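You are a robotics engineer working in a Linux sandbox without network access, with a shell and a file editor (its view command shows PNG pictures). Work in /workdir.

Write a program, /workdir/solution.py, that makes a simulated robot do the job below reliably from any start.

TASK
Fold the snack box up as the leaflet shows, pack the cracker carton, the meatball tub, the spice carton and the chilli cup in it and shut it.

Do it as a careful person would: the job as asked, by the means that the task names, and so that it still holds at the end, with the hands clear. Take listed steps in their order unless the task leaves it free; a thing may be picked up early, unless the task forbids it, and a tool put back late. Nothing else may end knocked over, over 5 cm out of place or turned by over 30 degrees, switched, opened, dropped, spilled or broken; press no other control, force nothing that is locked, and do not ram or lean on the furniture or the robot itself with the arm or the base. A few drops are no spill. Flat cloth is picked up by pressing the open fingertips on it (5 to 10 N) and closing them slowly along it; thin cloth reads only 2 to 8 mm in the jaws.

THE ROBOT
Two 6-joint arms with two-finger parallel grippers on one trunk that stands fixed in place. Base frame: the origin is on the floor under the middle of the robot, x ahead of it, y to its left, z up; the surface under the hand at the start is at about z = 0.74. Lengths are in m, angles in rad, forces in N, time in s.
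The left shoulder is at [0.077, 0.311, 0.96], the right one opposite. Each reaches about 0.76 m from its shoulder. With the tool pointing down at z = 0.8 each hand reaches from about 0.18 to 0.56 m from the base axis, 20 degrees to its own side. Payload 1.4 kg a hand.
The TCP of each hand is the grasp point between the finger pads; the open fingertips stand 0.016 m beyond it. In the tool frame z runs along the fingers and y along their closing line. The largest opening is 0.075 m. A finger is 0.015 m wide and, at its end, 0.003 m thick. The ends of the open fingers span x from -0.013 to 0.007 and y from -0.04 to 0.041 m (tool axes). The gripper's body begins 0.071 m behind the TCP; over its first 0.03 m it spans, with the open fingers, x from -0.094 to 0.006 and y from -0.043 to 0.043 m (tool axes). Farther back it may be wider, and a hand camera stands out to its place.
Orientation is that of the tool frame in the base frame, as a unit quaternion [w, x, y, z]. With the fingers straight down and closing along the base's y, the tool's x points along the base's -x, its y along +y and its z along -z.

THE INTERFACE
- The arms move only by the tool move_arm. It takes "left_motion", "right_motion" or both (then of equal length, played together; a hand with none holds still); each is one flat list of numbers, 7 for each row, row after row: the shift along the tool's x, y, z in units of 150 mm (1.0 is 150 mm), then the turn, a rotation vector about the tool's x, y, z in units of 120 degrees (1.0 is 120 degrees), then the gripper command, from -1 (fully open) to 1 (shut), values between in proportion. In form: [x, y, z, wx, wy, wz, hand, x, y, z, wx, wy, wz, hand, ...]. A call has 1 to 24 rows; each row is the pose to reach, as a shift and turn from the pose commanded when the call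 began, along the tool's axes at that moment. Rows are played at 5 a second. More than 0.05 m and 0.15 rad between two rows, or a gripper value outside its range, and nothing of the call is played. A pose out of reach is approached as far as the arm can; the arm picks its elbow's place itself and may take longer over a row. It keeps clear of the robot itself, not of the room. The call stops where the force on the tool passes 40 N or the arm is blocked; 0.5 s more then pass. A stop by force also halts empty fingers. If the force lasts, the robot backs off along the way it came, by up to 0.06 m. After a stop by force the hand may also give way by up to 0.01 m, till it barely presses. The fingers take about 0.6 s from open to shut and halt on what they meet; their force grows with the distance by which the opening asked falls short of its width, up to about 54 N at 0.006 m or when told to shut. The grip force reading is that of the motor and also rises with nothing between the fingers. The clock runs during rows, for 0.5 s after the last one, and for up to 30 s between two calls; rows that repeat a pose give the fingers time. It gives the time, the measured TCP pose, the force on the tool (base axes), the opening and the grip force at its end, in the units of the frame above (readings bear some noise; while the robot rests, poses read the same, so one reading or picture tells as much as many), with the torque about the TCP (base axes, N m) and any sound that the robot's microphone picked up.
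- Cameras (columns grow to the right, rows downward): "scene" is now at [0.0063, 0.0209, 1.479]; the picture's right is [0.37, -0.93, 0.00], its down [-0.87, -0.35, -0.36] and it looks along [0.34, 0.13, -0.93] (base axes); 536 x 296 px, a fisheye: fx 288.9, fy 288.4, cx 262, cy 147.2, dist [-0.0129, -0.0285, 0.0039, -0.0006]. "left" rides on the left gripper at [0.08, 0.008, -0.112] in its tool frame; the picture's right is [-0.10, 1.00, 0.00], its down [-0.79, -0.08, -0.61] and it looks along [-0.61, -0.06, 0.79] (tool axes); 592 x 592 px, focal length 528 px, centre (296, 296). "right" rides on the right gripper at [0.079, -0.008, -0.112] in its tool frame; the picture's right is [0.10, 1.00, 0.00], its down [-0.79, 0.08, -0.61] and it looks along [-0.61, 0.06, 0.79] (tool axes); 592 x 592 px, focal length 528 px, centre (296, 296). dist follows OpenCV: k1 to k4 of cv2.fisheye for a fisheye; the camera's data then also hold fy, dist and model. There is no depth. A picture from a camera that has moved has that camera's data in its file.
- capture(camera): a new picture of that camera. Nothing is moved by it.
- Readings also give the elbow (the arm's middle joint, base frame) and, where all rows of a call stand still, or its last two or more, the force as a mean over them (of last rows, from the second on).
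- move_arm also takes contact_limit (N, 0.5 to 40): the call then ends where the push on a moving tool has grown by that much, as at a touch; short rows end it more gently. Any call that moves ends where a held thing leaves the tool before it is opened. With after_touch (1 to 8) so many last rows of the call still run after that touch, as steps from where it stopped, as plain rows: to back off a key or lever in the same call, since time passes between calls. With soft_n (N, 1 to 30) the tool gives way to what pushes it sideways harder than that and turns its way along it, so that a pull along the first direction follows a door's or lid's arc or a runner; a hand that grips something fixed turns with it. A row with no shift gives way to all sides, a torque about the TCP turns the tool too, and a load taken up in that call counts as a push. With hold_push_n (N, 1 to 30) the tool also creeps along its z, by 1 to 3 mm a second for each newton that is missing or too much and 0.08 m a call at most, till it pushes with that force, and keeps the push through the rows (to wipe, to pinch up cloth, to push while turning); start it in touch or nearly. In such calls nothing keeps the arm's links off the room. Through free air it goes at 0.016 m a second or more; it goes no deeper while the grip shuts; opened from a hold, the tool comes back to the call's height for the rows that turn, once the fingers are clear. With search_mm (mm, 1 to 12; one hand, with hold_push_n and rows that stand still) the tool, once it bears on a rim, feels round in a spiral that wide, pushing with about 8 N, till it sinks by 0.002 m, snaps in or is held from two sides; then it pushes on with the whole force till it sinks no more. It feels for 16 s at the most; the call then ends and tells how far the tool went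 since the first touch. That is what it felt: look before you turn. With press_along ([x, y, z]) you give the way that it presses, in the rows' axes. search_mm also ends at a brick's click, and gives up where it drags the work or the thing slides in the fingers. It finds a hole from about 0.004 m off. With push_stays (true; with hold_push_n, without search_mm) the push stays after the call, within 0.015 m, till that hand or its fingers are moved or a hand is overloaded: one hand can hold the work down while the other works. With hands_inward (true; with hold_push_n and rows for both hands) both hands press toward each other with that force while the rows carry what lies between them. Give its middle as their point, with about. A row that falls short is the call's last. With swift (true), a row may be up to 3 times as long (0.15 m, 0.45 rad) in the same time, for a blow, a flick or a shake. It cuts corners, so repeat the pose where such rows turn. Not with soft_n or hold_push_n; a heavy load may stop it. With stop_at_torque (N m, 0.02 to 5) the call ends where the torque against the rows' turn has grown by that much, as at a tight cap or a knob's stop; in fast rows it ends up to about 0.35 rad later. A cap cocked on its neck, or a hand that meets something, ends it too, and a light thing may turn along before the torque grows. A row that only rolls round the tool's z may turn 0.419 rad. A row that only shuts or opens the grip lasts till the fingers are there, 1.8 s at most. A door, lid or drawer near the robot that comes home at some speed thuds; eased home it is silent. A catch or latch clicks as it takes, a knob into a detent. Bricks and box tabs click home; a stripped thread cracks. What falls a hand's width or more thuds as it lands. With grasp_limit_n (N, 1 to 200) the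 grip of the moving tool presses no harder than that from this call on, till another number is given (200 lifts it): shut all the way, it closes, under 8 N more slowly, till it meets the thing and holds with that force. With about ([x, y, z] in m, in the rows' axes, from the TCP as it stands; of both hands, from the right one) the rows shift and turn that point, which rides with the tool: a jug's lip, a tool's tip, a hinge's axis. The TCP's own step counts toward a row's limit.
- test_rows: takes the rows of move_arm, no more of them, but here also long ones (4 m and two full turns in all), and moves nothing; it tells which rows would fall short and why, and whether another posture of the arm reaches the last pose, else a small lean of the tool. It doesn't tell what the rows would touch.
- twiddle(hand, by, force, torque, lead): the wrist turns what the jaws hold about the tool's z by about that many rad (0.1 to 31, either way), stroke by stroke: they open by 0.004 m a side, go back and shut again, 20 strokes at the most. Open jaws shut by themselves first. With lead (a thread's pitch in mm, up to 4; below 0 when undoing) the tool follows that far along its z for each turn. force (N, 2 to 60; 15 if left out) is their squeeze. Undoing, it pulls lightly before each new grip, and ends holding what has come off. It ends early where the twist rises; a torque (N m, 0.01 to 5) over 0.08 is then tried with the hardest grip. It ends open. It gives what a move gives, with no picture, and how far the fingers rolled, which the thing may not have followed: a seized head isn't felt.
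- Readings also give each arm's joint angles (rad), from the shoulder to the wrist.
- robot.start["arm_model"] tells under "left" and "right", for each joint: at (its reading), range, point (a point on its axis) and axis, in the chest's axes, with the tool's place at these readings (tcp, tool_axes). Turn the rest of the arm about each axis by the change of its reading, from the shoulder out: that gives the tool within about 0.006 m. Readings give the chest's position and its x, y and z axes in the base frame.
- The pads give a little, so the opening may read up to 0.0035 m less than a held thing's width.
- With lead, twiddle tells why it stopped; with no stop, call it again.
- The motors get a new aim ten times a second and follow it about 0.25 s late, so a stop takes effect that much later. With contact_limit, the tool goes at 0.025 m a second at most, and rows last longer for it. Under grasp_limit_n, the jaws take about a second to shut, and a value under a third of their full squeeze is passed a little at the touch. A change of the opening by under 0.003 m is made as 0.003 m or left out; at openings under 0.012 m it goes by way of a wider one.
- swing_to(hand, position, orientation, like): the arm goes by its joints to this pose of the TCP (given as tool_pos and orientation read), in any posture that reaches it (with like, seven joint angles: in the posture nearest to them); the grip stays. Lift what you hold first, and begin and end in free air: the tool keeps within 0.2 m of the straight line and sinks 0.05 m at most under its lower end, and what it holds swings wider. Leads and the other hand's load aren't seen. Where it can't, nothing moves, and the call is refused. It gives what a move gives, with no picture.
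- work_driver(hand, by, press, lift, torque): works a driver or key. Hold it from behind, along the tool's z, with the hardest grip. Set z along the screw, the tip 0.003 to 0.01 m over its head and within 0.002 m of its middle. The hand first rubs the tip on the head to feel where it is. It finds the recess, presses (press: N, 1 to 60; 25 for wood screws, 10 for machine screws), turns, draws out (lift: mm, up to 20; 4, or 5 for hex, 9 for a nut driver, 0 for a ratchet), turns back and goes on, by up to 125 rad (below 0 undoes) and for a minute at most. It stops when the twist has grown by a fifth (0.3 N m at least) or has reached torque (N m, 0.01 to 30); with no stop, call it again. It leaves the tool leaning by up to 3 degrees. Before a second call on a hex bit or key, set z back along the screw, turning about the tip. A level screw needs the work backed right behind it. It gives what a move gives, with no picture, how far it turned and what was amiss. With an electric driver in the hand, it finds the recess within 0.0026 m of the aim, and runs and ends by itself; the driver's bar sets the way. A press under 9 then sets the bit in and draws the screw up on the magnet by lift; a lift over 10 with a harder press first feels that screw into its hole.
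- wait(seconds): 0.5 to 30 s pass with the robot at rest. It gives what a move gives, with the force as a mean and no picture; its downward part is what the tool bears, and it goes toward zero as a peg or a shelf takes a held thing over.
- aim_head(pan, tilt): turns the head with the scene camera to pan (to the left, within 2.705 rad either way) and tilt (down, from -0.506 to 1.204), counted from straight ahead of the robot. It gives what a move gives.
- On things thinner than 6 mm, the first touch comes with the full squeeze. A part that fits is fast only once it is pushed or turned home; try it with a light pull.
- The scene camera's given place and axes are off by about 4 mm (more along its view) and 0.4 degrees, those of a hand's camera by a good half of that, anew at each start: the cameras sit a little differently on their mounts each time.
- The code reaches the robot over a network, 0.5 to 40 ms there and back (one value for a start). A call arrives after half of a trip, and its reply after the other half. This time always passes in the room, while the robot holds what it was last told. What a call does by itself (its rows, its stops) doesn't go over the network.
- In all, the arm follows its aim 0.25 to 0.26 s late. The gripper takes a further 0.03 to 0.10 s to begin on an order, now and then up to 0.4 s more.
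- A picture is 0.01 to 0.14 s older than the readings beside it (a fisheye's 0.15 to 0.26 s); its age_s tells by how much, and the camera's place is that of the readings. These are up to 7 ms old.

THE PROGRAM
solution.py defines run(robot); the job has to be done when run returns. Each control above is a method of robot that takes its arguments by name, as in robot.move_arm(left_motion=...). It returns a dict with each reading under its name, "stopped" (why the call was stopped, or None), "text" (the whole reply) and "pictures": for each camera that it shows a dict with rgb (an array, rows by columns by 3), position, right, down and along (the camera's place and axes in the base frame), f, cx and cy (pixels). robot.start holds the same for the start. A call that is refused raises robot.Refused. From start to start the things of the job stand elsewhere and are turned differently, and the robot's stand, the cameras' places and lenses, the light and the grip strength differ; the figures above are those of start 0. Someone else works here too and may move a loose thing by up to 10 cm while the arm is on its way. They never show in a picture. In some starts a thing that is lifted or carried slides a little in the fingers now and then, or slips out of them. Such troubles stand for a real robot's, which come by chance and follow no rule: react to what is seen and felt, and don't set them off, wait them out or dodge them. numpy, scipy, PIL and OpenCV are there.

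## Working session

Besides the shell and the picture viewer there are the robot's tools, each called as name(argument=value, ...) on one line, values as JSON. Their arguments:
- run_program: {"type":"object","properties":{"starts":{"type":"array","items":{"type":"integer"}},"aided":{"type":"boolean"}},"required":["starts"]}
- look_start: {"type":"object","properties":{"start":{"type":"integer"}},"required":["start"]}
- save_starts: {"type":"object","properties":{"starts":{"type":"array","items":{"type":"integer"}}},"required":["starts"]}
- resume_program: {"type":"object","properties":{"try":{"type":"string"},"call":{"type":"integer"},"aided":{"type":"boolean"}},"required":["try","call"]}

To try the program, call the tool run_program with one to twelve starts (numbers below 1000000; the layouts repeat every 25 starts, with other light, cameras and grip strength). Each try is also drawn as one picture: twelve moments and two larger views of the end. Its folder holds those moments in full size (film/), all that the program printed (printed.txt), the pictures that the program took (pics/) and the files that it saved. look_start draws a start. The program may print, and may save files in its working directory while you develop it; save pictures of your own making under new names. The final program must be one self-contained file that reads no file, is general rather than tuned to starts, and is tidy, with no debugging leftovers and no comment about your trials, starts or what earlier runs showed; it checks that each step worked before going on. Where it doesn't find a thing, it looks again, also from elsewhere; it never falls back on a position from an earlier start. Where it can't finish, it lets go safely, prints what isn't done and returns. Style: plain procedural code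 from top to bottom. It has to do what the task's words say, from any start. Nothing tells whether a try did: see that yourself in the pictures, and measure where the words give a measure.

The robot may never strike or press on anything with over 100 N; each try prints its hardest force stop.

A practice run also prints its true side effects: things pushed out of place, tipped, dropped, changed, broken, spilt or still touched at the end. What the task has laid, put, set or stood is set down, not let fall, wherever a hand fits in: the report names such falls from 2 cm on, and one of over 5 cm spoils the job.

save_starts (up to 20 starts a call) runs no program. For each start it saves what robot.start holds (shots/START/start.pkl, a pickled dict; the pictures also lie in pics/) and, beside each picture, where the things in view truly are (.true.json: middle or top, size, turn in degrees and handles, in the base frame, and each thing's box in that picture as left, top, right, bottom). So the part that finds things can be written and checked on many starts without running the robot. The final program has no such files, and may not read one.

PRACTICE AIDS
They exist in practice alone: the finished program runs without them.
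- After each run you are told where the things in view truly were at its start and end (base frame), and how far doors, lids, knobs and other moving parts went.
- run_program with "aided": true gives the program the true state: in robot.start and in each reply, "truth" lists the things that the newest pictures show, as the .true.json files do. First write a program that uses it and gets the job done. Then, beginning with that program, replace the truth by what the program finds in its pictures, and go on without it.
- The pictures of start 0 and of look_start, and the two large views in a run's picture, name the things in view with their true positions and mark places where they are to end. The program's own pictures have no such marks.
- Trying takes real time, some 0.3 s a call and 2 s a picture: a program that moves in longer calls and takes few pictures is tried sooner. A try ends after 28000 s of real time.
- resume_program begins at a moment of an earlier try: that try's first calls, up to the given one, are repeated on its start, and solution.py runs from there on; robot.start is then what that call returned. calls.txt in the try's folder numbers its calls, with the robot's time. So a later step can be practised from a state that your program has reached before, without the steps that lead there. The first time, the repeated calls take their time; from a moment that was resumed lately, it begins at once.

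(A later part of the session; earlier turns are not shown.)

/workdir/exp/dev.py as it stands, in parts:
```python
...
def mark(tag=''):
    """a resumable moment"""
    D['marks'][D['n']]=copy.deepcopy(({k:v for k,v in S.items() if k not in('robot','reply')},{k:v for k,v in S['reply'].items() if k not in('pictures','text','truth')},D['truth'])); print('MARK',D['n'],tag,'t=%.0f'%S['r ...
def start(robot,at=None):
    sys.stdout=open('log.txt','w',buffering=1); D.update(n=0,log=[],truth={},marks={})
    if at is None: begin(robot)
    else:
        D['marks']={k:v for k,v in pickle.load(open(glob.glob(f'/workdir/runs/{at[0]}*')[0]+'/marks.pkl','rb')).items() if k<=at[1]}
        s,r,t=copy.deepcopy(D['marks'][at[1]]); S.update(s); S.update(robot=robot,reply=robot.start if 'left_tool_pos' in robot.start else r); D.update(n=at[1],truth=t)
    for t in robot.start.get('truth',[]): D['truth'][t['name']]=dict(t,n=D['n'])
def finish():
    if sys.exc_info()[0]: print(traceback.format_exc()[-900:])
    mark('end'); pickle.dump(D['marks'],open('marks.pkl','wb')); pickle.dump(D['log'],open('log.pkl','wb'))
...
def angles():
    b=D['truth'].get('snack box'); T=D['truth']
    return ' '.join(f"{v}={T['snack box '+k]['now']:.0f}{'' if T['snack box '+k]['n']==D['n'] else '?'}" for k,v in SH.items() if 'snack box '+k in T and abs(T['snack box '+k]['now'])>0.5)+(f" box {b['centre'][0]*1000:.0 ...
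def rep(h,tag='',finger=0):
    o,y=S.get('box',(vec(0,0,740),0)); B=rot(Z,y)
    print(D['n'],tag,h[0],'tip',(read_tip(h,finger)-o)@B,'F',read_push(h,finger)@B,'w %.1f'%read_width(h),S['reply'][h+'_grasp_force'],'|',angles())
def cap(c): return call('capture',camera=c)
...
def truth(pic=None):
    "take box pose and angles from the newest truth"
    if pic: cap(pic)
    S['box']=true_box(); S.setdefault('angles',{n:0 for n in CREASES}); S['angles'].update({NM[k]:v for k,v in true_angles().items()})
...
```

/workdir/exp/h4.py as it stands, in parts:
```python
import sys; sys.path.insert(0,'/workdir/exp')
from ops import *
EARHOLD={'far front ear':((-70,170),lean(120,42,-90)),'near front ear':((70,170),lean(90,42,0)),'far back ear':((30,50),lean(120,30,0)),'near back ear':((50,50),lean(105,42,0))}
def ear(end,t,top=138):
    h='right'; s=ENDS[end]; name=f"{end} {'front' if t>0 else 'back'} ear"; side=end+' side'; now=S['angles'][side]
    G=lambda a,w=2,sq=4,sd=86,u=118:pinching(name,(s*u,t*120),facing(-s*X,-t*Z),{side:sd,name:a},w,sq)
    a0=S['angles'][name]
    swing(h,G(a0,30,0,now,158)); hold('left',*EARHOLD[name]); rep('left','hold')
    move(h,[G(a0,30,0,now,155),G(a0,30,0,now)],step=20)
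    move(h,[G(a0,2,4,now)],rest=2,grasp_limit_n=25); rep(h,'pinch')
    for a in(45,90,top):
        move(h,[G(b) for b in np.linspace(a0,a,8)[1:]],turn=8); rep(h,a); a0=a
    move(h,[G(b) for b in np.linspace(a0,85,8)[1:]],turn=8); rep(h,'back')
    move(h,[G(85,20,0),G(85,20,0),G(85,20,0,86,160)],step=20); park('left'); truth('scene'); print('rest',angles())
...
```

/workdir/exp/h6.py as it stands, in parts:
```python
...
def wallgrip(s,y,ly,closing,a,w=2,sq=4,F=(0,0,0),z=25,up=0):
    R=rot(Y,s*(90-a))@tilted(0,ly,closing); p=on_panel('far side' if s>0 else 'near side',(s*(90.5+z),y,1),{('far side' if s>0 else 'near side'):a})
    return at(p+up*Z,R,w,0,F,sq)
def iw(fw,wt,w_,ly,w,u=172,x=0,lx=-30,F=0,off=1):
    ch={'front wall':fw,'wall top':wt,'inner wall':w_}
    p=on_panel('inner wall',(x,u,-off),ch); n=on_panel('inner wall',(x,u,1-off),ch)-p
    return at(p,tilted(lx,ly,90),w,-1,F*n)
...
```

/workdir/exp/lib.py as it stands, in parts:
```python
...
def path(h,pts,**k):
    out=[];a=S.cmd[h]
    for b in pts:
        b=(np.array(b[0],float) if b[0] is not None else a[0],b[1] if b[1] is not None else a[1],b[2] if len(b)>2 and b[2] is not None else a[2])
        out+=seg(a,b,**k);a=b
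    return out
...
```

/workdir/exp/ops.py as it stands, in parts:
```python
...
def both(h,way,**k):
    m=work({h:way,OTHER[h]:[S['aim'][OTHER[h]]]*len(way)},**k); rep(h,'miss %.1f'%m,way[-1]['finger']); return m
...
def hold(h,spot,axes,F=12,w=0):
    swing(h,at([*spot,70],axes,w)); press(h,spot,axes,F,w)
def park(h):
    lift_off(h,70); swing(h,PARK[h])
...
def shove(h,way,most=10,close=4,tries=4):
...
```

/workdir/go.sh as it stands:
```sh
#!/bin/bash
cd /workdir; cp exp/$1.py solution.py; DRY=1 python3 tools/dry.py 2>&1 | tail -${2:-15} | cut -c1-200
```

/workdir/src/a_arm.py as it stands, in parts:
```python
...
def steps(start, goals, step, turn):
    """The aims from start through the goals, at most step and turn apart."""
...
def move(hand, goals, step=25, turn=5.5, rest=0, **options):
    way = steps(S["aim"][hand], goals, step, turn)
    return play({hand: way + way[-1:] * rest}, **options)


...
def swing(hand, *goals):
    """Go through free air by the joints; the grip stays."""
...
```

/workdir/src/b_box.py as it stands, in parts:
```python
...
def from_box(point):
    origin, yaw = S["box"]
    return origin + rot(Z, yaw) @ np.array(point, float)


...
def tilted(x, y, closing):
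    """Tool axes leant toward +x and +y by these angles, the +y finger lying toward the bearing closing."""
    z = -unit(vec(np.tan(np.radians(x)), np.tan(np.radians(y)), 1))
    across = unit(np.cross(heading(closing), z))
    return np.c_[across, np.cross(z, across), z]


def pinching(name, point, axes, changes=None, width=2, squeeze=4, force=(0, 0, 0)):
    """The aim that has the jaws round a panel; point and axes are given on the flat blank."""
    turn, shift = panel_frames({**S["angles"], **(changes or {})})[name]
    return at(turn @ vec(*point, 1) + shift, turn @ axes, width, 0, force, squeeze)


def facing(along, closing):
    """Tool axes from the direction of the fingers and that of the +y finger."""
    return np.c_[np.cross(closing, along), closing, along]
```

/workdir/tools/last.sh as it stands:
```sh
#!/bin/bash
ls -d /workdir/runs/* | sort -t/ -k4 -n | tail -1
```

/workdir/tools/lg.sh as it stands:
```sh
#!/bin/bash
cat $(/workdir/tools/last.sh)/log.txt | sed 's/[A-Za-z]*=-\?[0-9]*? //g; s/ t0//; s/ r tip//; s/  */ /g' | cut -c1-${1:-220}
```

```bash
cd /workdir; cat > exp/i3.py <<'EOF'
import sys; sys.path.insert(0,'/workdir/exp')
from ops import *
from h4 import EARHOLD
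def ear(end,t,top=152,holder=True):
    h='right'; s=ENDS[end]; name=f"{end} {'front' if t>0 else 'back'} ear"; side=end+' side'; now=S['angles'][side]
    G=lambda a,w=2,sq=4,sd=88,u=122:pinching(name,(s*u,t*123),facing(-s*X,-t*Z),{side:sd,name:a},w,sq)
    a0=S['angles'][name]
    swing(h,G(a0,30,0,now,158))
    if holder: hold('left',*EARHOLD[name]); rep('left','hold')
    move(h,[G(a0,30,0,now,155),G(a0,30,0,now)],step=20)
    move(h,[G(a0,2,4,now)],rest=2,grasp_limit_n=35); rep(h,'pinch')
    for a in(45,90,130,top):
        move(h,[G(b) for b in np.linspace(a0,a,6)[1:]],turn=8); rep(h,a); a0=a
    move(h,[G(b) for b in np.linspace(a0,88,8)[1:]],turn=8); rep(h,'back')
    move(h,[G(88,20,0),G(88,20,0),G(88,20,0,86,160)],step=20)
    if holder: park('left')
    truth('scene'); print('rest',angles())
def run(robot):
    start(robot,('067',148)); h='right'
    try:
        ear('far',1); mark('ear'); ear('near',1); mark('ears'); cap('right')
    except Exception as e: print('FAIL',e)
    finally: finish()
EOF
./go.sh i3 12; sed -i 's#| cut#| sed "s/[A-Za-z]*=-\\?[01] //g" | cut#' tools/lg.sh; cat tools/lg.sh
```

```text
call 149 ['run:21', 'ear:8'] row 7 right unreachable [ 0.5 -0.1  0.8] q=[0.3 0.8 1.3 1.1 1.5 2.1]
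call 153 ['run:21', 'ear:10'] row 1 right unreachable [ 0.5 -0.1  0.8] q=[0.3 0.9 1.3 1.  1.5 2.1] .. row 2 right unreachable [ 0.5 -0.1  0.8] q=[0.3 0.9 1.4 1.  1.5 2.1]
call 161 ['run:21', 'ear:16', 'lift_off:16'] row 5 left body 3 .. row 7 left body 4
#!/bin/bash
cat $(/workdir/tools/last.sh)/log.txt | sed 's/[A-Za-z]*=-\?[0-9]*? //g; s/ t0//; s/ r tip//; s/  */ /g' | sed "s/[A-Za-z]*=-\?[01] //g" | cut -c1-${1:-220}
```

```bash
cd /workdir; sed -i "s/a0=S\['angles'\]\[name\]$/a0=max(0,S['angles'][name])/" exp/i3.py; ./go.sh i3 12
```

```text
call 161 ['run:21', 'ear:16', 'lift_off:16'] row 5 left body 3 .. row 7 left body 4
```

resume_program(try="067_start4", call=148, aided=true)

```text
start 4: the program ran to its end; ended at 288 s after 31 calls; force stops 0; side effects: none; picture: runs/068_start4/film.png
truly, at the start (base frame, m): snack box middle [0.392, -0.187, 0.741], turned -180.0 degrees; cracker carton middle [0.344, 0.103, 0.761], turned 144.0 degrees; snack box inside top [0.392, -0.189, 0.743], turned -180.0 degrees; meatball tub middle [0.513, 0.233, 0.762], turned 144.0 degrees; spice carton middle [0.437, 0.128, 0.76], turned 144.0 degrees; chilli cup middle [0.414, 0.225, 0.761], turned 144.0 degrees; snack box right front ear middle [0.275, -0.08, 0.741], turned to -0.0 degrees (shut 90.0, open 0.0); snack box right side middle [0.275, -0.187, 0.741], turned to 0.0 degrees (shut 90.0, open 0.0); goods board middle [0.426, 0.173, 0.746], turned 144.0 degrees; snack box front wall middle [0.391, -0.081, 0.741], turned to -0.0 degrees (shut 90.0, open 0.0); snack box wall top middle [0.391, -0.053, 0.741], turned to -0.0 degrees (shut 90.0, open 0.0); snack box inner wall middle [0.391, -0.025, 0.741], turned to -0.0 degrees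 (shut 90.0, open 0.0); snack box right back ear middle [0.276, -0.293, 0.741], turned to 0.0 degrees (shut 90.0, open 0.0); snack box back wall middle [0.392, -0.293, 0.741], turned to -0.0 degrees (shut 90.0, open 0.0); snack box left front ear middle [0.507, -0.079, 0.741], turned to -0.0 degrees (shut 90.0, open 0.0); snack box left side middle [0.508, -0.186, 0.741], turned to 0.0 degrees (shut 90.0, open 0.0)
truly, at the end (base frame, m): snack box middle [0.372, -0.232, 0.742], turned 180.0 degrees; cracker carton middle [0.344, 0.103, 0.761], turned 144.0 degrees; snack box inside top [0.372, -0.233, 0.743], turned 180.0 degrees; meatball tub middle [0.513, 0.233, 0.762], turned 144.0 degrees; spice carton middle [0.437, 0.128, 0.76], turned 144.0 degrees; chilli cup middle [0.414, 0.225, 0.761], turned 144.0 degrees; snack box right front ear middle [0.304, -0.147, 0.772], turned to 77.1 degrees (shut 90.0, open 0.0); snack box front wall middle [0.373, -0.125, 0.742], turned to -0.3 degrees (shut 90.0, open 0.0); snack box right side middle [0.275, -0.231, 0.766], turned to 77.0 degrees (shut 90.0, open 0.0); snack box wall top middle [0.373, -0.097, 0.742], turned to 0.0 degrees (shut 90.0, open 0.0); snack box inner wall middle [0.373, -0.07, 0.741], turned to 0.2 degrees (shut 90.0, open 0.0); snack box left front ear middle [0.44, -0.147, 0.77], turned to 77.0 degrees (shut 90.0, open 0.0); snack box left side middle [0.468, -0.232, 0.766], turned to 80.9 degrees (shut 90.0, open 0.0); snack box back wall middle [0.372, -0.338, 0.742], turned to -0.0 degrees (shut 90.0, open 0.0); snack box left back ear middle [0.467, -0.338, 0.766], turned to -0.7 degrees (shut 90.0, open 0.0); snack box lid middle [0.371, -0.439, 0.741], turned to 0.1 degrees (shut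 90.0, open 0.0)
truly, parts that move: snack box right front ear turns from 90 (shut) to 0 (open) degrees: -0 at the start, -8.9 to 150.8 on the way, 77.1 at the end; snack box right side turns from 90 (shut) to 0 (open) degrees: 0 at the start, 0 to 141.1 on the way, 77 at the end; snack box front wall turns from 90 (shut) to 0 (open) degrees: -0 at the start, -0.5 to 0.7 on the way, -0.3 at the end; snack box wall top turns from 90 (shut) to 0 (open) degrees: -0 at the start, -0.1 to 0.8 on the way, 0 at the end; snack box inner wall turns from 90 (shut) to 0 (open) degrees: -0 at the start, -0 to 0.5 on the way, 0.2 at the end; snack box right back ear turns from 90 (shut) to 0 (open) degrees: 0 at the start, -9 to 0.6 on the way, -0.8 at the end; snack box back wall turns from 90 (shut) to 0 (open) degrees: -0 at the start, -1 to -0 on the way, -0 at the end; snack box left front ear turns from 90 (shut) to 0 (open) degrees: -0 at the start, -22.9 to 150.7 on the way, 77 at the end
```

```bash
cd /workdir; tools/lg.sh
```

```text
152 hold l tip [-73.8 169.9 3.5] F [ 2. -1.9 -15.1] w 0.0 33.2 | Sn=79 Sf=82 Eff=-8 box 370 -234 1 y-1
154 pinch [ 96.5 123.3 29.5] F [-0.2 -0.4 0.8] w 2.4 33.4 | Sn=79 Sf=82 box 370 -234 1 y-1
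155 45 [ 59.4 110.8 31.6] F [-0. -0.4 1.2] w 2.2 33.4 | Sn=79 Sf=88 Eff=45 box 370 -234 1 y-1
156 90 [45.9 76.3 32.4] F [0.2 0.3 0.2] w 2.2 32.3 | Sn=79 Sf=87 Eff=90 box 371 -234 1 y-1
157 130 [59. 47.9 32.8] F [ 0.1 0.1 -0.3] w 2.2 33.3 | Sn=79 Sf=88 Eff=129 box 373 -232 2 y-1
158 152 [71.8 37.6 31.3] F [-0.3 0.3 0.7] w 2.2 33.3 | Sn=79 Sf=88 Eff=151 box 373 -232 1 y0
159 back [45.9 81.1 32.6] F [ 0.3 -0.4 0.3] w 2.2 32.9 | Sn=79 Sf=88 Eff=87 box 373 -232 1 y0
rest Sn=79 Sf=81 box 373 -232 1 y0
MARK 163 ear t=255
167 hold l tip [ 71.2 171.6 -0. ] F [ -0.3 -0.3 -11. ] w 0.0 33.4 | Sn=79 Sf=81 box 373 -232 1 y0
169 pinch [-96.9 121.9 29.6] F [-0.7 0.3 1. ] w 2.5 27.6 | Sn=78 Sf=81 Efn=-2 box 373 -232 1 y0
170 45 [-61.9 109.8 31.2] F [0. 0. 0.7] w 2.2 31.7 | Sn=88 Sf=81 Efn=44 box 371 -231 1 y-1
171 90 [-48.1 79.4 32.3] F [ 0. -0.3 0.6] w 2.2 32.2 | Sn=88 Sf=81 Efn=89 box 371 -231 1 y-1
172 130 [-58.5 51.1 32.6] F [-0.1 -0.6 1. ] w 2.2 32.1 | Sn=88 Sf=81 Efn=128 box 371 -231 1 y-1
173 152 [-71.7 39.9 31.8] F [-0.3 -0.6 1.7] w 2.2 32.3 | Sn=87 Sf=81 Efn=151 box 371 -231 1 y-1
174 back [-48.6 79.5 32.3] F [ 0.2 0.2 -0.5] w 2.2 32.5 | Sn=88 Sf=81 Efn=88 box 373 -232 1 y0
rest Sn=77 Sf=81 Efn=77 box 372 -232 1 y0
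MARK 178 ears t=288
MARK 179 end t=288
```

```bash
cd /workdir; cat exp/h5.py; cat tools/pics.py | head -30
```

```text
import sys; sys.path.insert(0,'/workdir/exp')
from h3 import *
from h4 import *
def run(robot):
    start(robot,('055',85)); h='right'
    try:
        hook2(h,-1); mark('hooked')
        sweep(h,'near side',30,180); park('left'); truth('scene'); mark('near up')
        carry(h,-1,vec(375,-235,740),0,180)
        ear('near',1); mark('ear'); ear('far',1); mark('ears'); cap('right')
    except Exception as e: print('FAIL',e)
    finally: finish()
import sys,glob,cv2,numpy as np,subprocess
from dv import grid
a=sys.argv[1:]
run=subprocess.check_output('/workdir/tools/last.sh').decode().strip()
if a and 'start' in a[0]: run=glob.glob('/workdir/runs/'+a.pop(0)+'*')[0]
sz=int(a[0]) if a else 450
fs=sorted(glob.glob(run+'/pics/*.png')); fs=[f for f in fs if not f.split('/')[-1].startswith('000')]
if len(a)>1: fs=eval('fs['+a[1]+']') if ':' in a[1] else [fs[int(i)] for i in a[1].split(',')]
ims=[]
for f in fs:
    im=cv2.imread(f)
    if 'scene' in f: im=im[28:268,148:388]
    else: im=im[::-1,::-1]
    im=cv2.resize(im,(sz,sz),interpolation=cv2.INTER_CUBIC if im.shape[0]<sz else cv2.INTER_AREA); im=(255*(im/255.)**0.75).astype(np.uint8)
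    cv2.putText(im,f.split('/')[-1][:-4],(3,14),0,0.5,(0,255,255),1); ims.append(im)
cv2.imwrite('/workdir/tmp/a.png',grid(ims,min(len(ims),max(1,1600//sz))))
```

```bash
cd /workdir; grep -l "168" exp/*.py; cat runs/059_start4/log.txt | sed 's/[A-Za-z]*=-\?[0-9]*? //g; s/ t0//; s/  */ /g' | cut -c1-150; ls runs/059_start4
```

```text
exp/h6.py
168 pinch r tip [ 93.6 -49.2 25.2] F [ 0.6 0.3 -0.4] w 2.1 51.9 | Sn=71 Sf=79 Efn=70 Ebf=-1 Wf=1 box 380 -233 1 y1
170 lifted r tip [ 95.9 -53.4 49.5] F [0.2 0.2 0.7] w 2.1 52.2 | Sn=71 Sf=76 Efn=70 Ebf=-1 BW=1 L=1 Wf=1 box 380 -234 22 y1 t5
{'snack box front wall': array([ 378., -128., 770.]), 'snack box inner wall': array([380., -71., 742.])}
172 under l tip [ 1.2 171.5 2.8] F [ 1. -2.3 -2.3] w 0.0 34.1 | Sn=71 Sf=76 Efn=70 Ebf=-1 BW=1 L=1 Wf=1 box 381 -235 22 y1 t5
174 down r tip [ 94.2 -53.3 21.8] F [ -0.2 0.3 -13.4] w 2.1 51.6 | Sf=87 Efn=70 Eff=70 Ebf=-1 FW=10 WT=5 IW=4 Wf=1 box 381 -235 2 y1 t1
MARK 174 under t=262
188 miss 3.1 l tip [ -1. 120.7 83.6] F [ 0.1 -0.1 0.1] w 0.0 33.3 | Sn=71 Sf=85 Efn=70 Eff=70 Ebf=-1 FW=7 WT=17 IW=-1 Wf=1 box 377 -235 0 y1
193 miss 3.4 l tip [-1.4 81.5 92.4] F [-0.1 -0.1 -0.1] w 0.0 33.4 | Sn=71 Sf=85 Efn=70 Eff=70 Ebf=-1 FW=7 WT=17 IW=-1 Wf=1 box 377 -234 0 y1
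198 miss 3.2 l tip [-1.5 43.6 63.3] F [-0.5 0.7 0.8] w 25.0 0.0 | Sn=71 Sf=85 Efn=70 Eff=70 Ebf=-1 FW=7 WT=17 IW=-1 Wf=1 box 377 -234 0 y1
201 miss 3.0 l tip [-1.4 42.4 38.4] F [0.1 0.1 0. ] w 34.9 0.0 | Sn=71 Sf=85 Efn=70 Eff=70 Ebf=-1 FW=7 WT=17 IW=-1 Wf=1 box 377 -234 0 y1
204 miss 3.0 l tip [-1.6 51.2 26.1] F [-0.1 0.1 0.2] w 34.9 0.0 | Sn=71 Sf=85 Efn=70 Eff=70 Ebf=-1 FW=7 WT=17 IW=-1 Wf=1 box 377 -234 0 y1
206 miss 3.1 l tip [-0.6 61.9 20.1] F [-0.5 0.4 0.8] w 30.0 0.1 | Sn=71 Sf=85 Efn=70 Eff=70 Ebf=-1 FW=7 WT=17 IW=-1 Wf=1 box 377 -234 0 y1
210 miss 3.0 l tip [-2.7 71.6 16. ] F [-0.3 0.4 0.5] w 25.0 0.1 | Sn=71 Sf=85 Efn=70 Eff=70 Ebf=-1 FW=6 WT=17 IW=-1 Wf=1 box 377 -234 0 y1
MARK 211 rolled t=288
MARK 212 end t=288
calls.txt
film
film.png
log.pkl
log.txt
marks.pkl
pics
printed.txt
solution.py
```

```bash
cd /workdir; cat runs/059_start4/solution.py | sed -n 3,24p | cut -c1-260; cat runs/061_start4/log.txt | sed 's/[A-Za-z]*=-\?[0-9]*? //g; s/ t0//; s/  */ /g' | cut -c1-150 | head -12
```

```text
def wallgrip(s,y,ly,closing,a,w=2,sq=4,F=(0,0,0),z=25,up=0):
    R=rot(Y,s*(90-a))@tilted(0,ly,closing); p=on_panel('far side' if s>0 else 'near side',(s*(90.5+z),y,1),{('far side' if s>0 else 'near side'):a})
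    return at(p+up*Z,R,w,0,F,sq)
def iw(fw,wt,w_,ly,w,u=172,x=0,lx=-30,F=0,off=1):
    ch={'front wall':fw,'wall top':wt,'inner wall':w_}
    p=on_panel('inner wall',(x,u,-off),ch); n=on_panel('inner wall',(x,u,1-off),ch)-p
    return at(p,tilted(lx,ly,90),w,-1,F*n)
def run(robot):
    start(robot,('058',163)); h='right'; l='left'
    try:
        for k in HANDS: adopt(k,S['aim'][k]['width'])
        a=S['angles']['far side']; G=lambda a,**k:wallgrip(1,-50,-22,0,a,**k)
        swing(h,G(80,w=30,sq=0,up=45)); move(h,[G(80,w=30,sq=0,up=40),G(80,w=30,sq=0)])
        move(h,[G(80)],rest=3,grasp_limit_n=40); rep(h,'pinch')
        g=G(80); piv=from_box([0,-324,0]); T=rot(rot(Z,S['box'][1])@X,4.5)
        move(h,[dict(g,tip=piv+T@(g['tip']-piv)+6*Z,axes=T@g['axes'])],step=10); truth(); cap('scene'); rep(h,'lifted')
        S['box']=(vec(*S['box'][0][:2],740),S['box'][1]); print({k:np.round(np.array(D['truth'][k]['centre'])*1000) for k in D['truth'] if 'inner' in k or 'front wall' in k})
        R=tilted(-30,42,90)
        swing(l,at([0,215,60],R,0)); move(l,[at([0,205,15],R,0),at([0,200,3],R,0),at([0,168,3],R,0)],step=10); rep(l,'under'); cap('left')
        move(h,[g,G(86,F=(0,0,-14))],step=10); rep(h,'down'); mark('under')
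        for P in ([(25,0,0,40,0),(45,0,0,38,0),(65,0,0,35,0)],[(80,0,0,32,0),(90,5,0,30,0)],[(90,30,10,25,10),(90,60,20,20,25)],[(90,90,25,10,35)],[(90,90,50,5,35)],[(90,90,70,0,30)],[(90,90,90,0,25)]):
            both(l,steps(S['aim'][l],[iw(*p) for p in P],14,8),close=4); cap('left')
175 down r tip [102.2 -51.6 19.6] F [ -0.3 -0.2 -12.5] w 2.1 52.1 | Sn=71 Sf=72 Efn=70 Eff=70 Ebf=-1 FW=10 WT=5 IW=4 Wf=1 box 381 -235 2 y1 t1
185 miss 3.0 l tip [ -0.3 149.7 36.5] F [ 1.6 -5.7 -1.6] w 0.0 33.1 | Sn=71 Sf=70 Efn=70 Eff=70 Ebf=-1 FW=22 WT=16 IW=14 Wf=1 box 380 -237 0 y1
191 miss 2.2 l tip [ 1.5 132.2 54. ] F [-0.9 -1.1 0.9] w 0.0 33.3 | Sn=71 Sf=70 Efn=70 Eff=70 Ebf=-1 FW=44 WT=10 IW=8 Wf=1 box 380 -237 0 y1
195 miss 3.3 l tip [ -1.5 115.4 66.3] F [-0.6 -1.5 0.6] w 0.0 33.5 | Sn=68 Sf=70 Efn=74 Ebf=-1 FW=57 WT=9 IW=6 Wf=1 box 379 -237 0 y2
198 miss 1.9 l tip [-1.6 95.1 73.9] F [ 0.1 -2.6 -0.2] w 0.0 32.7 | Sn=67 Sf=70 Efn=82 Ebf=-1 FW=73 WT=8 IW=6 Wf=1 box 379 -237 0 y2
201 miss 2.1 l tip [-1.7 76.2 75.9] F [-0.4 -1.9 0.3] w 0.0 33.1 | Sn=67 Sf=70 Efn=90 Ebf=-1 FW=89 WT=7 IW=4 Wf=1 box 379 -237 0 y2
MARK 202 fw t=281
203 up r tip [ 91.4 -54.3 21.7] F [ -0.1 0.5 -13.4] w 2.1 51.9 | Sn=67 Sf=88 Efn=90 Ebf=-1 FW=89 WT=7 IW=4 Wf=1 box 379 -237 0 y2
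210 miss 5.2 l tip [-0.4 57.2 71.2] F [ 2.6 -7. -2.4] w 0.0 32.7 | Sn=68 Sf=88 Efn=105 Ebf=-1 FW=91 WT=39 IW=11 Wf=1 box 379 -238 0 y2
215 miss 15.3 l tip [ 3.9 38.6 76.5] F [-1.4 0.3 -2.8] w 8.1 0.6 | Sn=72 Sf=88 Efn=108 Ebf=-1 FW=90 WT=49 IW=11 Wf=1 box 379 -238 0 y2
FAIL stuck
MARK 216 end t=291
```

```bash
cd /workdir; cat > exp/i4.py <<'EOF'
import sys; sys.path.insert(0,'/workdir/exp')
from h6 import *
h='right'; l='left'
G=lambda a,**k:wallgrip(1,-50,-22,0,a,**k)
def fw_up():
    a=S['angles']['far side']
    swing(h,G(a,w=30,sq=0,up=45)); move(h,[G(a,w=30,sq=0,up=40),G(a,w=30,sq=0)])
    move(h,[G(a)],rest=3,grasp_limit_n=40); rep(h,'pinch')
    g=G(a); piv=from_box([0,-324,0]); T=rot(rot(Z,S['box'][1])@X,4.5)
    move(h,[dict(g,tip=piv+T@(g['tip']-piv)+6*Z,axes=T@g['axes'])],step=10); rep(h,'lifted')
    R=tilted(-30,42,90)
    swing(l,at([0,215,60],R,0)); move(l,[at([0,205,15],R,0),at([0,200,3],R,0),at([0,168,3],R,0)],step=10); rep(l,'under')
    move(h,[g,G(86,F=(0,0,-14))],step=10); rep(h,'down'); mark('under')
    def go(P,**k):
        m=both(l,steps(S['aim'][l],P,14,8),close=4,**k)
        if m>14: raise Exception('stuck')
    T=lambda y,z,ly:at([0,y,z],tilted(-30,ly,90),0)
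    go([T(164,18,42),T(151,35,42)]); go([T(131,55,40)]); go([T(113,68,36)]); go([T(95,74,33)]); go([T(75,76,30)]); cap('left'); mark('fw')
def sig(s,ly,w,F,u=172):
    wt=min(90,0.85*s); return iw(90,wt,s-wt,ly,w,u,F=F,off=1.5)
def roll():
    move(h,[G(89,F=(0,0,-16))],step=10); rep(h,'up')
    move(l,[sig(15,28,0,2,174)]); rep(l,'',-1)
    for P in ([(28,28,5,3),(45,22,25,3)],[(60,16,45,5),(75,10,55,5)],[(90,5,55,6)],[(105,0,50,4)],[(118,0,47,5)]):
        m=shove(l,[sig(*p) for p in P],most=12); cap('left'); print(angles())
        if m>14: raise Exception('stuck')
    mark('118')
    R=tilted(-30,0,90)
    for z,w,F in((28,36,6),(22,27,4),(17,18,3),(15,9,2)):
        move(l,[at([0,83,z],R,w,1,(0,0,-F))],step=5,rest=1,grasp_limit_n=40); cap('left'); rep(l,w,1)
    move(l,[at([0,83,15],R,9,1,(0,0,-2),9)],rest=3); cap('left'); rep(l,w,1)
    mark('rolled')
    move(l,[at([0,92,15],R,30,1)],rest=2); rep(l,'open',1); move(l,[at([0,92,80],R,30,1)]); cap('left'); print(angles()); 
    move(h,[G(88,w=30,sq=0)],rest=2); move(h,[G(88,w=30,sq=0,up=50)]); truth('scene'); print(angles()); mark('free')
def run(robot):
    start(robot,('068',179))
    try: fw_up(); roll()
    except Exception as e: print('FAIL',e)
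    finally: finish()
EOF
./go.sh i4 12
```

```text
(no output)
```

resume_program(try="068_start4", call=179, aided=true)

```text
start 4: the program ran to its end; ended at 345 s after 61 calls; force stops 0; side effects: none; picture: runs/069_start4/film.png
truly, at the start (base frame, m): snack box middle [0.392, -0.187, 0.741], turned -180.0 degrees; cracker carton middle [0.344, 0.103, 0.761], turned 144.0 degrees; snack box inside top [0.392, -0.189, 0.743], turned -180.0 degrees; meatball tub middle [0.513, 0.233, 0.762], turned 144.0 degrees; spice carton middle [0.437, 0.128, 0.76], turned 144.0 degrees; chilli cup middle [0.414, 0.225, 0.761], turned 144.0 degrees; snack box right front ear middle [0.275, -0.08, 0.741], turned to -0.0 degrees (shut 90.0, open 0.0); snack box right side middle [0.275, -0.187, 0.741], turned to 0.0 degrees (shut 90.0, open 0.0); goods board middle [0.426, 0.173, 0.746], turned 144.0 degrees; snack box front wall middle [0.391, -0.081, 0.741], turned to -0.0 degrees (shut 90.0, open 0.0); snack box wall top middle [0.391, -0.053, 0.741], turned to -0.0 degrees (shut 90.0, open 0.0); snack box inner wall middle [0.391, -0.025, 0.741], turned to -0.0 degrees (shut 90.0, open 0.0); snack box right back ear middle [0.276, -0.293, 0.741], turned to 0.0 degrees (shut 90.0, open 0.0); snack box back wall middle [0.392, -0.293, 0.741], turned to -0.0 degrees (shut 90.0, open 0.0); snack box left front ear middle [0.507, -0.079, 0.741], turned to -0.0 degrees (shut 90.0, open 0.0); snack box left side middle [0.508, -0.186, 0.741], turned to 0.0 degrees (shut 90.0, open 0.0)
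truly, at the end (base frame, m): snack box middle [0.364, -0.234, 0.742], turned 179.0 degrees; snack box inside top [0.364, -0.235, 0.743], turned 179.0 degrees; meatball tub middle [0.513, 0.233, 0.762], turned 144.0 degrees; snack box inner wall middle [0.365, -0.142, 0.802], turned to 31.2 degrees (shut 90.0, open 0.0); snack box wall top middle [0.366, -0.123, 0.783], turned to 56.2 degrees (shut 90.0, open 0.0); snack box front wall middle [0.365, -0.137, 0.761], turned to 51.8 degrees (shut 90.0, open 0.0); snack box left side middle [0.459, -0.235, 0.766], turned to 82.2 degrees (shut 90.0, open 0.0); snack box left back ear middle [0.458, -0.34, 0.766], turned to -0.5 degrees (shut 90.0, open 0.0); snack box right side middle [0.268, -0.232, 0.766], turned to 79.0 degrees (shut 90.0, open 0.0); snack box back wall middle [0.363, -0.34, 0.742], turned to -0.0 degrees (shut 90.0, open 0.0); snack box left lid wing middle [0.468, -0.445, 0.742], turned to 1.2 degrees (shut 90.0, open 0.0); snack box lid middle [0.362, -0.441, 0.741], turned to 0.0 degrees (shut 90.0, open 0.0); snack box right back ear middle [0.266, -0.338, 0.765], turned to -0.8 degrees (shut 90.0, open 0.0); snack box leaflet middle [0.692, -0.283, 0.873], turned -102.0 degrees; snack box right lid wing middle [0.256, -0.443, 0.742], turned to 0.2 degrees (shut 90.0, open 0.0); snack box lid flap middle [0.361, -0.537, 0.742], turned to 0.1 degrees (shut 90.0, open 0.0)
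truly, parts that move: snack box right front ear turns from 90 (shut) to 0 (open) degrees: -0 at the start, -1.6 to 150.8 on the way, 78.9 at the end; snack box right side turns from 90 (shut) to 0 (open) degrees: 0 at the start, 0 to 91.6 on the way, 79 at the end; snack box front wall turns from 90 (shut) to 0 (open) degrees: -0 at the start, -0.5 to 90.6 on the way, 51.8 at the end; snack box wall top turns from 90 (shut) to 0 (open) degrees: -0 at the start, -0.1 to 96.4 on the way, 56.2 at the end; snack box inner wall turns from 90 (shut) to 0 (open) degrees: -0 at the start, -0 to 61.2 on the way, 31.2 at the end; snack box right back ear turns from 90 (shut) to 0 (open) degrees: 0 at the start, -0.8 to 0 on the way, -0.8 at the end; snack box back wall turns from 90 (shut) to 0 (open) degrees: -0 at the start, -0.8 to 0.9 on the way, -0 at the end; snack box left front ear turns from 90 (shut) to 0 (open) degrees: -0 at the start, -8.5 to 150.7 on the way, 81.3 at the end
```

```bash
cd /workdir; tools/lg.sh; cd tools; python3 pics.py 320
```

```text
182 pinch [ 94.7 -50. 25.6] F [ 0.1 0.1 -0.2] w 2.1 52.0 | Sn=77 Sf=81 Eff=77 box 372 -232 1 y0
183 lifted [ 94.4 -54.1 49. ] F [0.1 0.1 0.9] w 2.1 51.8 | Sn=77 Sf=77 Eff=77 box 371 -233 22 y0 t5
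185 under l tip [ -0.3 171.1 2.8] F [ 0.9 -2.1 -2. ] w 0.0 33.2 | Sf=77 Efn=77 Eff=77 box 372 -234 22 y0 t5
186 down [ 92.7 -52.7 21.8] F [ -0. 0.3 -13.6] w 2.1 52.3 | Sf=88 Efn=77 Eff=77 FW=10 WT=5 IW=5 box 371 -232 4 y0 t2
MARK 186 under t=304
194 miss 4.4 l tip [ -1.8 153.8 32.2] F [ 1.7 -5.9 -2.1] w 0.0 33.0 | Sf=86 Efn=77 Eff=77 FW=23 WT=12 IW=11 box 371 -233 0 y0
198 miss 2.2 l tip [ 1.3 132. 53.9] F [ 0.4 -2.9 -1. ] w 0.0 32.8 | Sn=77 Sf=86 Efn=77 Eff=82 FW=44 WT=10 IW=9 box 371 -233 0 y0
201 miss 2.5 l tip [ -0.4 114.2 67. ] F [-0.8 -1.8 0.5] w 0.0 33.8 | Sn=76 Sf=86 Efn=80 Eff=85 FW=60 WT=7 IW=6 box 370 -234 0 y0
203 miss 2.2 l tip [-1.8 94.7 74. ] F [-0.8 -1.3 0.6] w 0.0 32.7 | Sn=75 Sf=86 Efn=85 Eff=88 FW=75 WT=7 IW=6 box 370 -234 0 y0
205 miss 2.4 l tip [-2. 76.3 75.7] F [-0.9 -1.6 0.4] w 0.0 33.0 | Sn=75 Sf=86 Efn=91 Eff=90 FW=90 WT=6 IW=4 box 370 -234 0 y0
MARK 206 fw t=319
207 up [ 90.4 -52.6 21.8] F [ 0.1 0.4 -15.3] w 2.1 52.2 | Sn=75 Sf=89 Efn=91 Eff=90 FW=90 WT=5 IW=4 box 370 -234 0 y0
208 l tip [-2.4 75.5 88. ] F [-0.1 -1.8 0.2] w 0.0 33.1 | Sn=75 Sf=89 Efn=90 Eff=90 FW=90 WT=5 IW=4 box 370 -234 0 y0
210 need 3.9 miss 3.7 l tip [-4.1 59. 82.5] F [ 1.5 -4. -4. ] w 24.6 0.1 | Sn=75 Sf=89 Efn=95 Eff=90 FW=91 WT=23 IW=13 box 370 -235 0 y1
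Sn=75 Sf=89 Efn=95 Eff=90 FW=91 WT=23 IW=13 box 370 -235 0 y1
213 need 4.7 miss -0.2 l tip [-4.4 44.2 63.8] F [ 0.8 -1.6 -5. ] w 55.4 0.1 | Sn=81 Sf=89 Efn=107 Eff=90 FW=91 WT=61 IW=13 box 369 -235 0 y1
Sn=81 Sf=89 Efn=107 Eff=90 FW=91 WT=61 IW=13 box 369 -235 0 y1
215 need 5.3 miss -3.4 l tip [-4.5 43.1 50.8] F [ 0. 0.6 -4.7] w 55.5 0.4 | Sn=89 Sf=89 Efn=106 Eff=90 FW=90 WT=82 IW=12 box 369 -235 0 y1
Sn=89 Sf=89 Efn=106 Eff=90 FW=90 WT=82 IW=12 box 369 -235 0 y1
217 need 4.4 miss 1.9 l tip [-2.9 44.3 46.6] F [ 1.5 -0.2 -5.8] w 50.5 0.3 | Sn=92 Sf=89 Efn=103 Eff=90 FW=90 WT=90 IW=12 box 369 -235 0 y1
Sn=92 Sf=89 Efn=103 Eff=90 FW=90 WT=90 IW=12 box 369 -235 0 y1
220 need 6.7 miss 3.7 l tip [-2.6 47.4 42.6] F [ 2. 0.8 -8.7] w 47.5 0.7 | Sn=92 Sf=89 Efn=99 Eff=90 FW=90 WT=91 IW=17 box 370 -235 0 y1
Sn=92 Sf=89 Efn=99 Eff=90 FW=90 WT=91 IW=17 box 370 -235 0 y1
MARK 221 118 t=330
223 36 l tip [-3.1 80.3 40.8] F [ 2.8 -0.9 -10. ] w 36.2 0.0 | Sn=92 Sf=89 Efn=98 Eff=90 FW=90 WT=91 IW=20 box 370 -235 0 y1
225 27 l tip [-1.1 80.7 40.6] F [ 2.6 -1.2 -8.9] w 28.5 5.6 | Sn=90 Sf=89 Efn=92 Eff=90 FW=90 WT=92 IW=28 box 370 -235 0 y1
 >> 226 stopped in row 3 (left hand): the held thing left the tool; the commanded pose is now the measured one
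230 18 l tip [ 0.4 79.9 44.8] F [ 0.1 0.1 -0. ] w 18.7 6.1 | Sn=90 Sf=90 Efn=91 Eff=90 FW=90 WT=96 IW=39 box 370 -234 2 y1 t1
232 9 l tip [-0.1 80.6 40.7] F [ 2.7 -1.7 -8.5] w 12.6 26.1 | Sn=90 Sf=90 Efn=90 Eff=90 FW=90 WT=96 IW=61 box 371 -234 0 y1
234 9 l tip [ 0.1 80.6 40.7] F [ 2.6 -1.7 -8.3] w 12.2 51.9 | Sn=90 Sf=90 Efn=90 Eff=90 FW=90 WT=96 IW=61 box 371 -234 0 y1
MARK 234 rolled t=340
235 open l tip [ 4.5 82.6 28.6] F [ 1.1 -0.2 -3.8] w 30.1 0.4 | Sn=89 Sf=89 Efn=90 Eff=90 FW=88 WT=92 IW=48 box 371 -234 0 y1
Sn=79 Sf=89 Efn=81 Eff=87 FW=57 WT=60 IW=33 box 370 -234 0 y1
Sn=79 Sf=82 Efn=79 Eff=81 FW=52 WT=56 IW=31 box 364 -234 1 y-1
MARK 240 free t=345
MARK 240 end t=345
```

View /workdir/tmp/a.png

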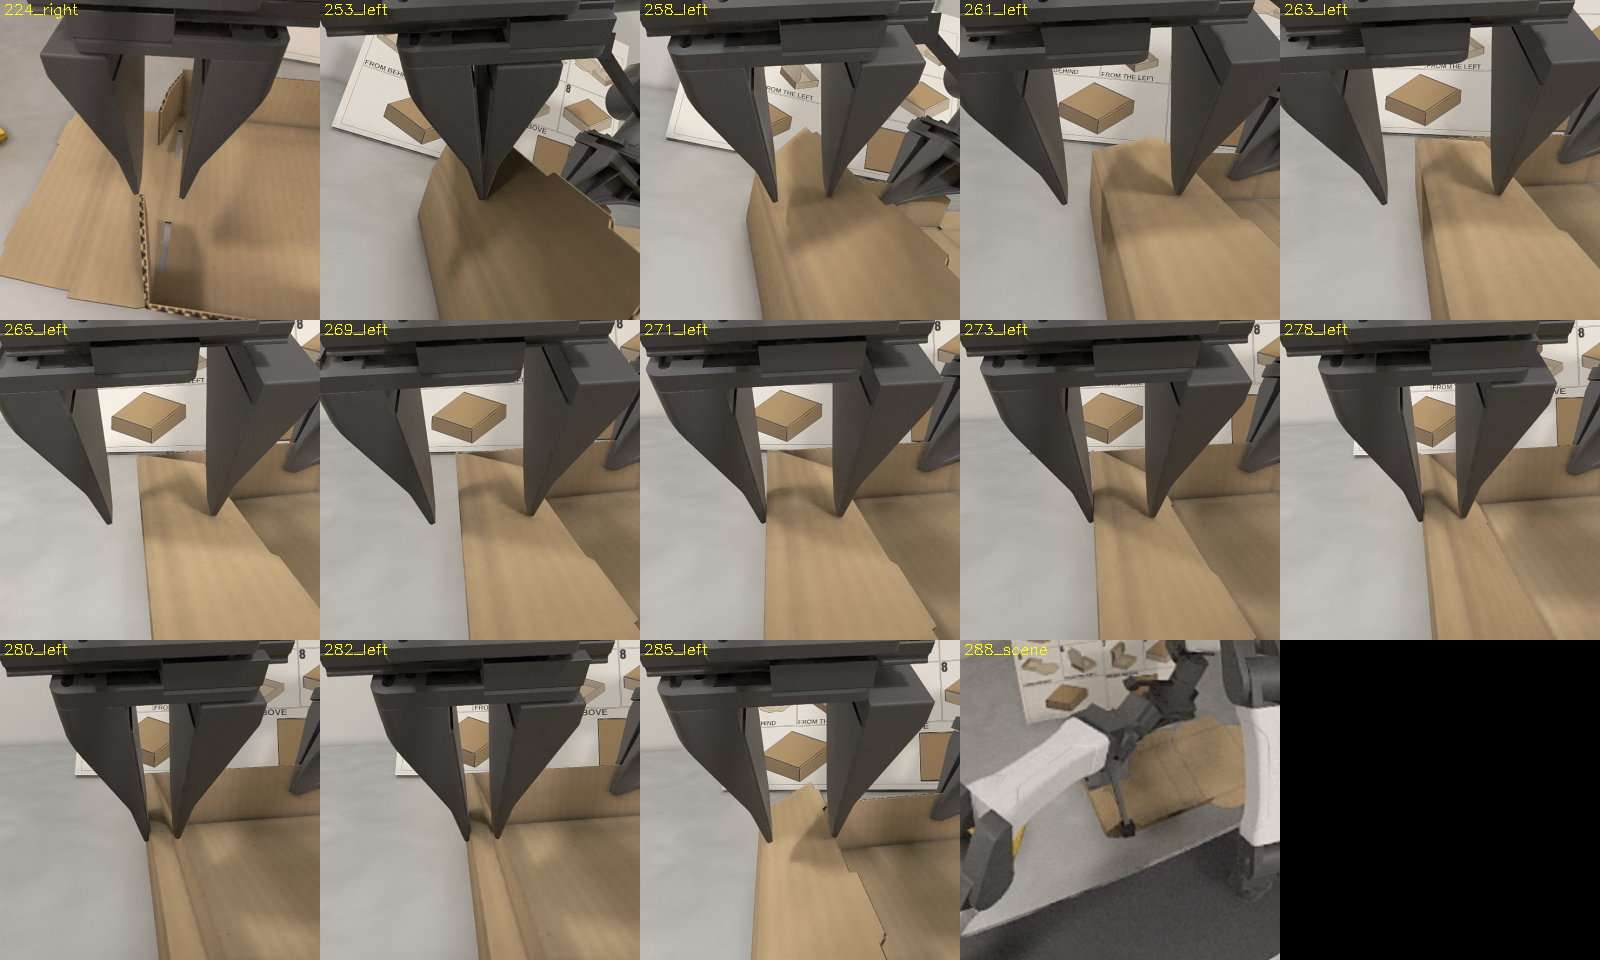

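```bash
cd /workdir; cat > exp/i5.py <<'EOF'
import sys; sys.path.insert(0,'/workdir/exp')
from i4 import *
def roll():
    move(h,[G(89,F=(0,0,-16))],step=10); rep(h,'up')
    move(l,[sig(15,28,0,2,174)]); rep(l,'',-1)
    for P in ([(28,28,5,3),(45,22,25,3)],[(60,16,45,5),(75,10,55,5)],[(90,5,55,6)],[(105,0,50,4)]):
        m=shove(l,[sig(*p,u=174) for p in P],most=12)
        if m>14: raise Exception('stuck')
    mark('105')
    R=tilted(-30,0,90)
    for z,w in((36,44),(28,39),(22,35),(17,30)):
        shove(l,[at([0,83-w,z],R,w,-1,(0,0,-6))],most=15,close=2); cap('left'); print(angles())
    for w in(22,15,9):
        move(l,[at([0,83,16],R,w,1,(0,0,-3))],step=5,rest=1,grasp_limit_n=40,persist=1); cap('left'); rep(l,w,1)
    move(l,[at([0,83,15],R,9,1,(0,0,-2),9)],rest=3); cap('left'); rep(l,w,1)
    mark('rolled')
    move(l,[at([0,92,15],R,30,1)],rest=2); rep(l,'open',1); move(l,[at([0,92,80],R,30,1)]); cap('left'); print(angles()); 
    move(h,[G(88,w=30,sq=0)],rest=2); move(h,[G(88,w=30,sq=0,up=50)]); truth('scene'); print(angles()); mark('free')
def run(robot):
    start(robot,('069',206))
    try: roll()
    except Exception as e: print('FAIL',e)
    finally: finish()
EOF
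./go.sh i5 12
```

```text
(no output)
```

resume_program(try="069_start4", call=206, aided=true)

```text
start 4: the program ran to its end; ended at 350 s after 43 calls; force stops 1, the hardest at 40 N; side effects: none; picture: runs/070_start4/film.png
truly, at the start (base frame, m): snack box middle [0.392, -0.187, 0.741], turned -180.0 degrees; cracker carton middle [0.344, 0.103, 0.761], turned 144.0 degrees; snack box inside top [0.392, -0.189, 0.743], turned -180.0 degrees; meatball tub middle [0.513, 0.233, 0.762], turned 144.0 degrees; spice carton middle [0.437, 0.128, 0.76], turned 144.0 degrees; chilli cup middle [0.414, 0.225, 0.761], turned 144.0 degrees; snack box right front ear middle [0.275, -0.08, 0.741], turned to -0.0 degrees (shut 90.0, open 0.0); snack box right side middle [0.275, -0.187, 0.741], turned to 0.0 degrees (shut 90.0, open 0.0); goods board middle [0.426, 0.173, 0.746], turned 144.0 degrees; snack box front wall middle [0.391, -0.081, 0.741], turned to -0.0 degrees (shut 90.0, open 0.0); snack box wall top middle [0.391, -0.053, 0.741], turned to -0.0 degrees (shut 90.0, open 0.0); snack box inner wall middle [0.391, -0.025, 0.741], turned to -0.0 degrees (shut 90.0, open 0.0); snack box right back ear middle [0.276, -0.293, 0.741], turned to 0.0 degrees (shut 90.0, open 0.0); snack box back wall middle [0.392, -0.293, 0.741], turned to -0.0 degrees (shut 90.0, open 0.0); snack box left front ear middle [0.507, -0.079, 0.741], turned to -0.0 degrees (shut 90.0, open 0.0); snack box left side middle [0.508, -0.186, 0.741], turned to 0.0 degrees (shut 90.0, open 0.0)
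truly, at the end (base frame, m): snack box middle [0.359, -0.232, 0.741], turned 180.0 degrees; snack box inside top [0.359, -0.234, 0.743], turned 180.0 degrees; meatball tub middle [0.513, 0.233, 0.762], turned 144.0 degrees; snack box wall top middle [0.359, -0.154, 0.792], turned to 69.8 degrees (shut 90.0, open 0.0); snack box inner wall middle [0.359, -0.158, 0.769], turned to 108.3 degrees (shut 90.0, open 0.0); snack box front wall middle [0.359, -0.15, 0.766], turned to 89.8 degrees (shut 90.0, open 0.0); snack box left back ear middle [0.451, -0.338, 0.766], turned to -0.5 degrees (shut 90.0, open 0.0); snack box left side middle [0.451, -0.232, 0.766], turned to 88.8 degrees (shut 90.0, open 0.0); snack box right side middle [0.267, -0.232, 0.766], turned to 88.3 degrees (shut 90.0, open 0.0); snack box back wall middle [0.359, -0.338, 0.741], turned to 0.0 degrees (shut 90.0, open 0.0); snack box left lid wing middle [0.464, -0.443, 0.742], turned to 1.2 degrees (shut 90.0, open 0.0); snack box lid middle [0.359, -0.439, 0.741], turned to -0.0 degrees (shut 90.0, open 0.0); snack box right back ear middle [0.266, -0.338, 0.766], turned to -0.8 degrees (shut 90.0, open 0.0); snack box leaflet middle [0.692, -0.283, 0.873], turned -102.0 degrees; snack box right lid wing middle [0.253, -0.442, 0.742], turned to 0.1 degrees (shut 90.0, open 0.0); snack box lid flap middle [0.359, -0.536, 0.742], turned to 0.1 degrees (shut 90.0, open 0.0)
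truly, parts that move: snack box right front ear turns from 90 (shut) to 0 (open) degrees: -0 at the start, -0 to 106.7 on the way, 89.6 at the end; snack box right side turns from 90 (shut) to 0 (open) degrees: 0 at the start, 0 to 91.6 on the way, 88.3 at the end; snack box front wall turns from 90 (shut) to 0 (open) degrees: -0 at the start, -0.3 to 90.6 on the way, 89.8 at the end; snack box wall top turns from 90 (shut) to 0 (open) degrees: -0 at the start, -0 to 96.8 on the way, 69.8 at the end; snack box inner wall turns from 90 (shut) to 0 (open) degrees: -0 at the start, -0 to 108.8 on the way, 108.3 at the end; snack box right back ear turns from 90 (shut) to 0 (open) degrees: 0 at the start, -0.8 to 0 on the way, -0.8 at the end; snack box back wall turns from 90 (shut) to 0 (open) degrees: -0 at the start, -0 to 0.9 on the way, 0 at the end; snack box left front ear turns from 90 (shut) to 0 (open) degrees: -0 at the start, -0 to 90.9 on the way, 89.6 at the end
```

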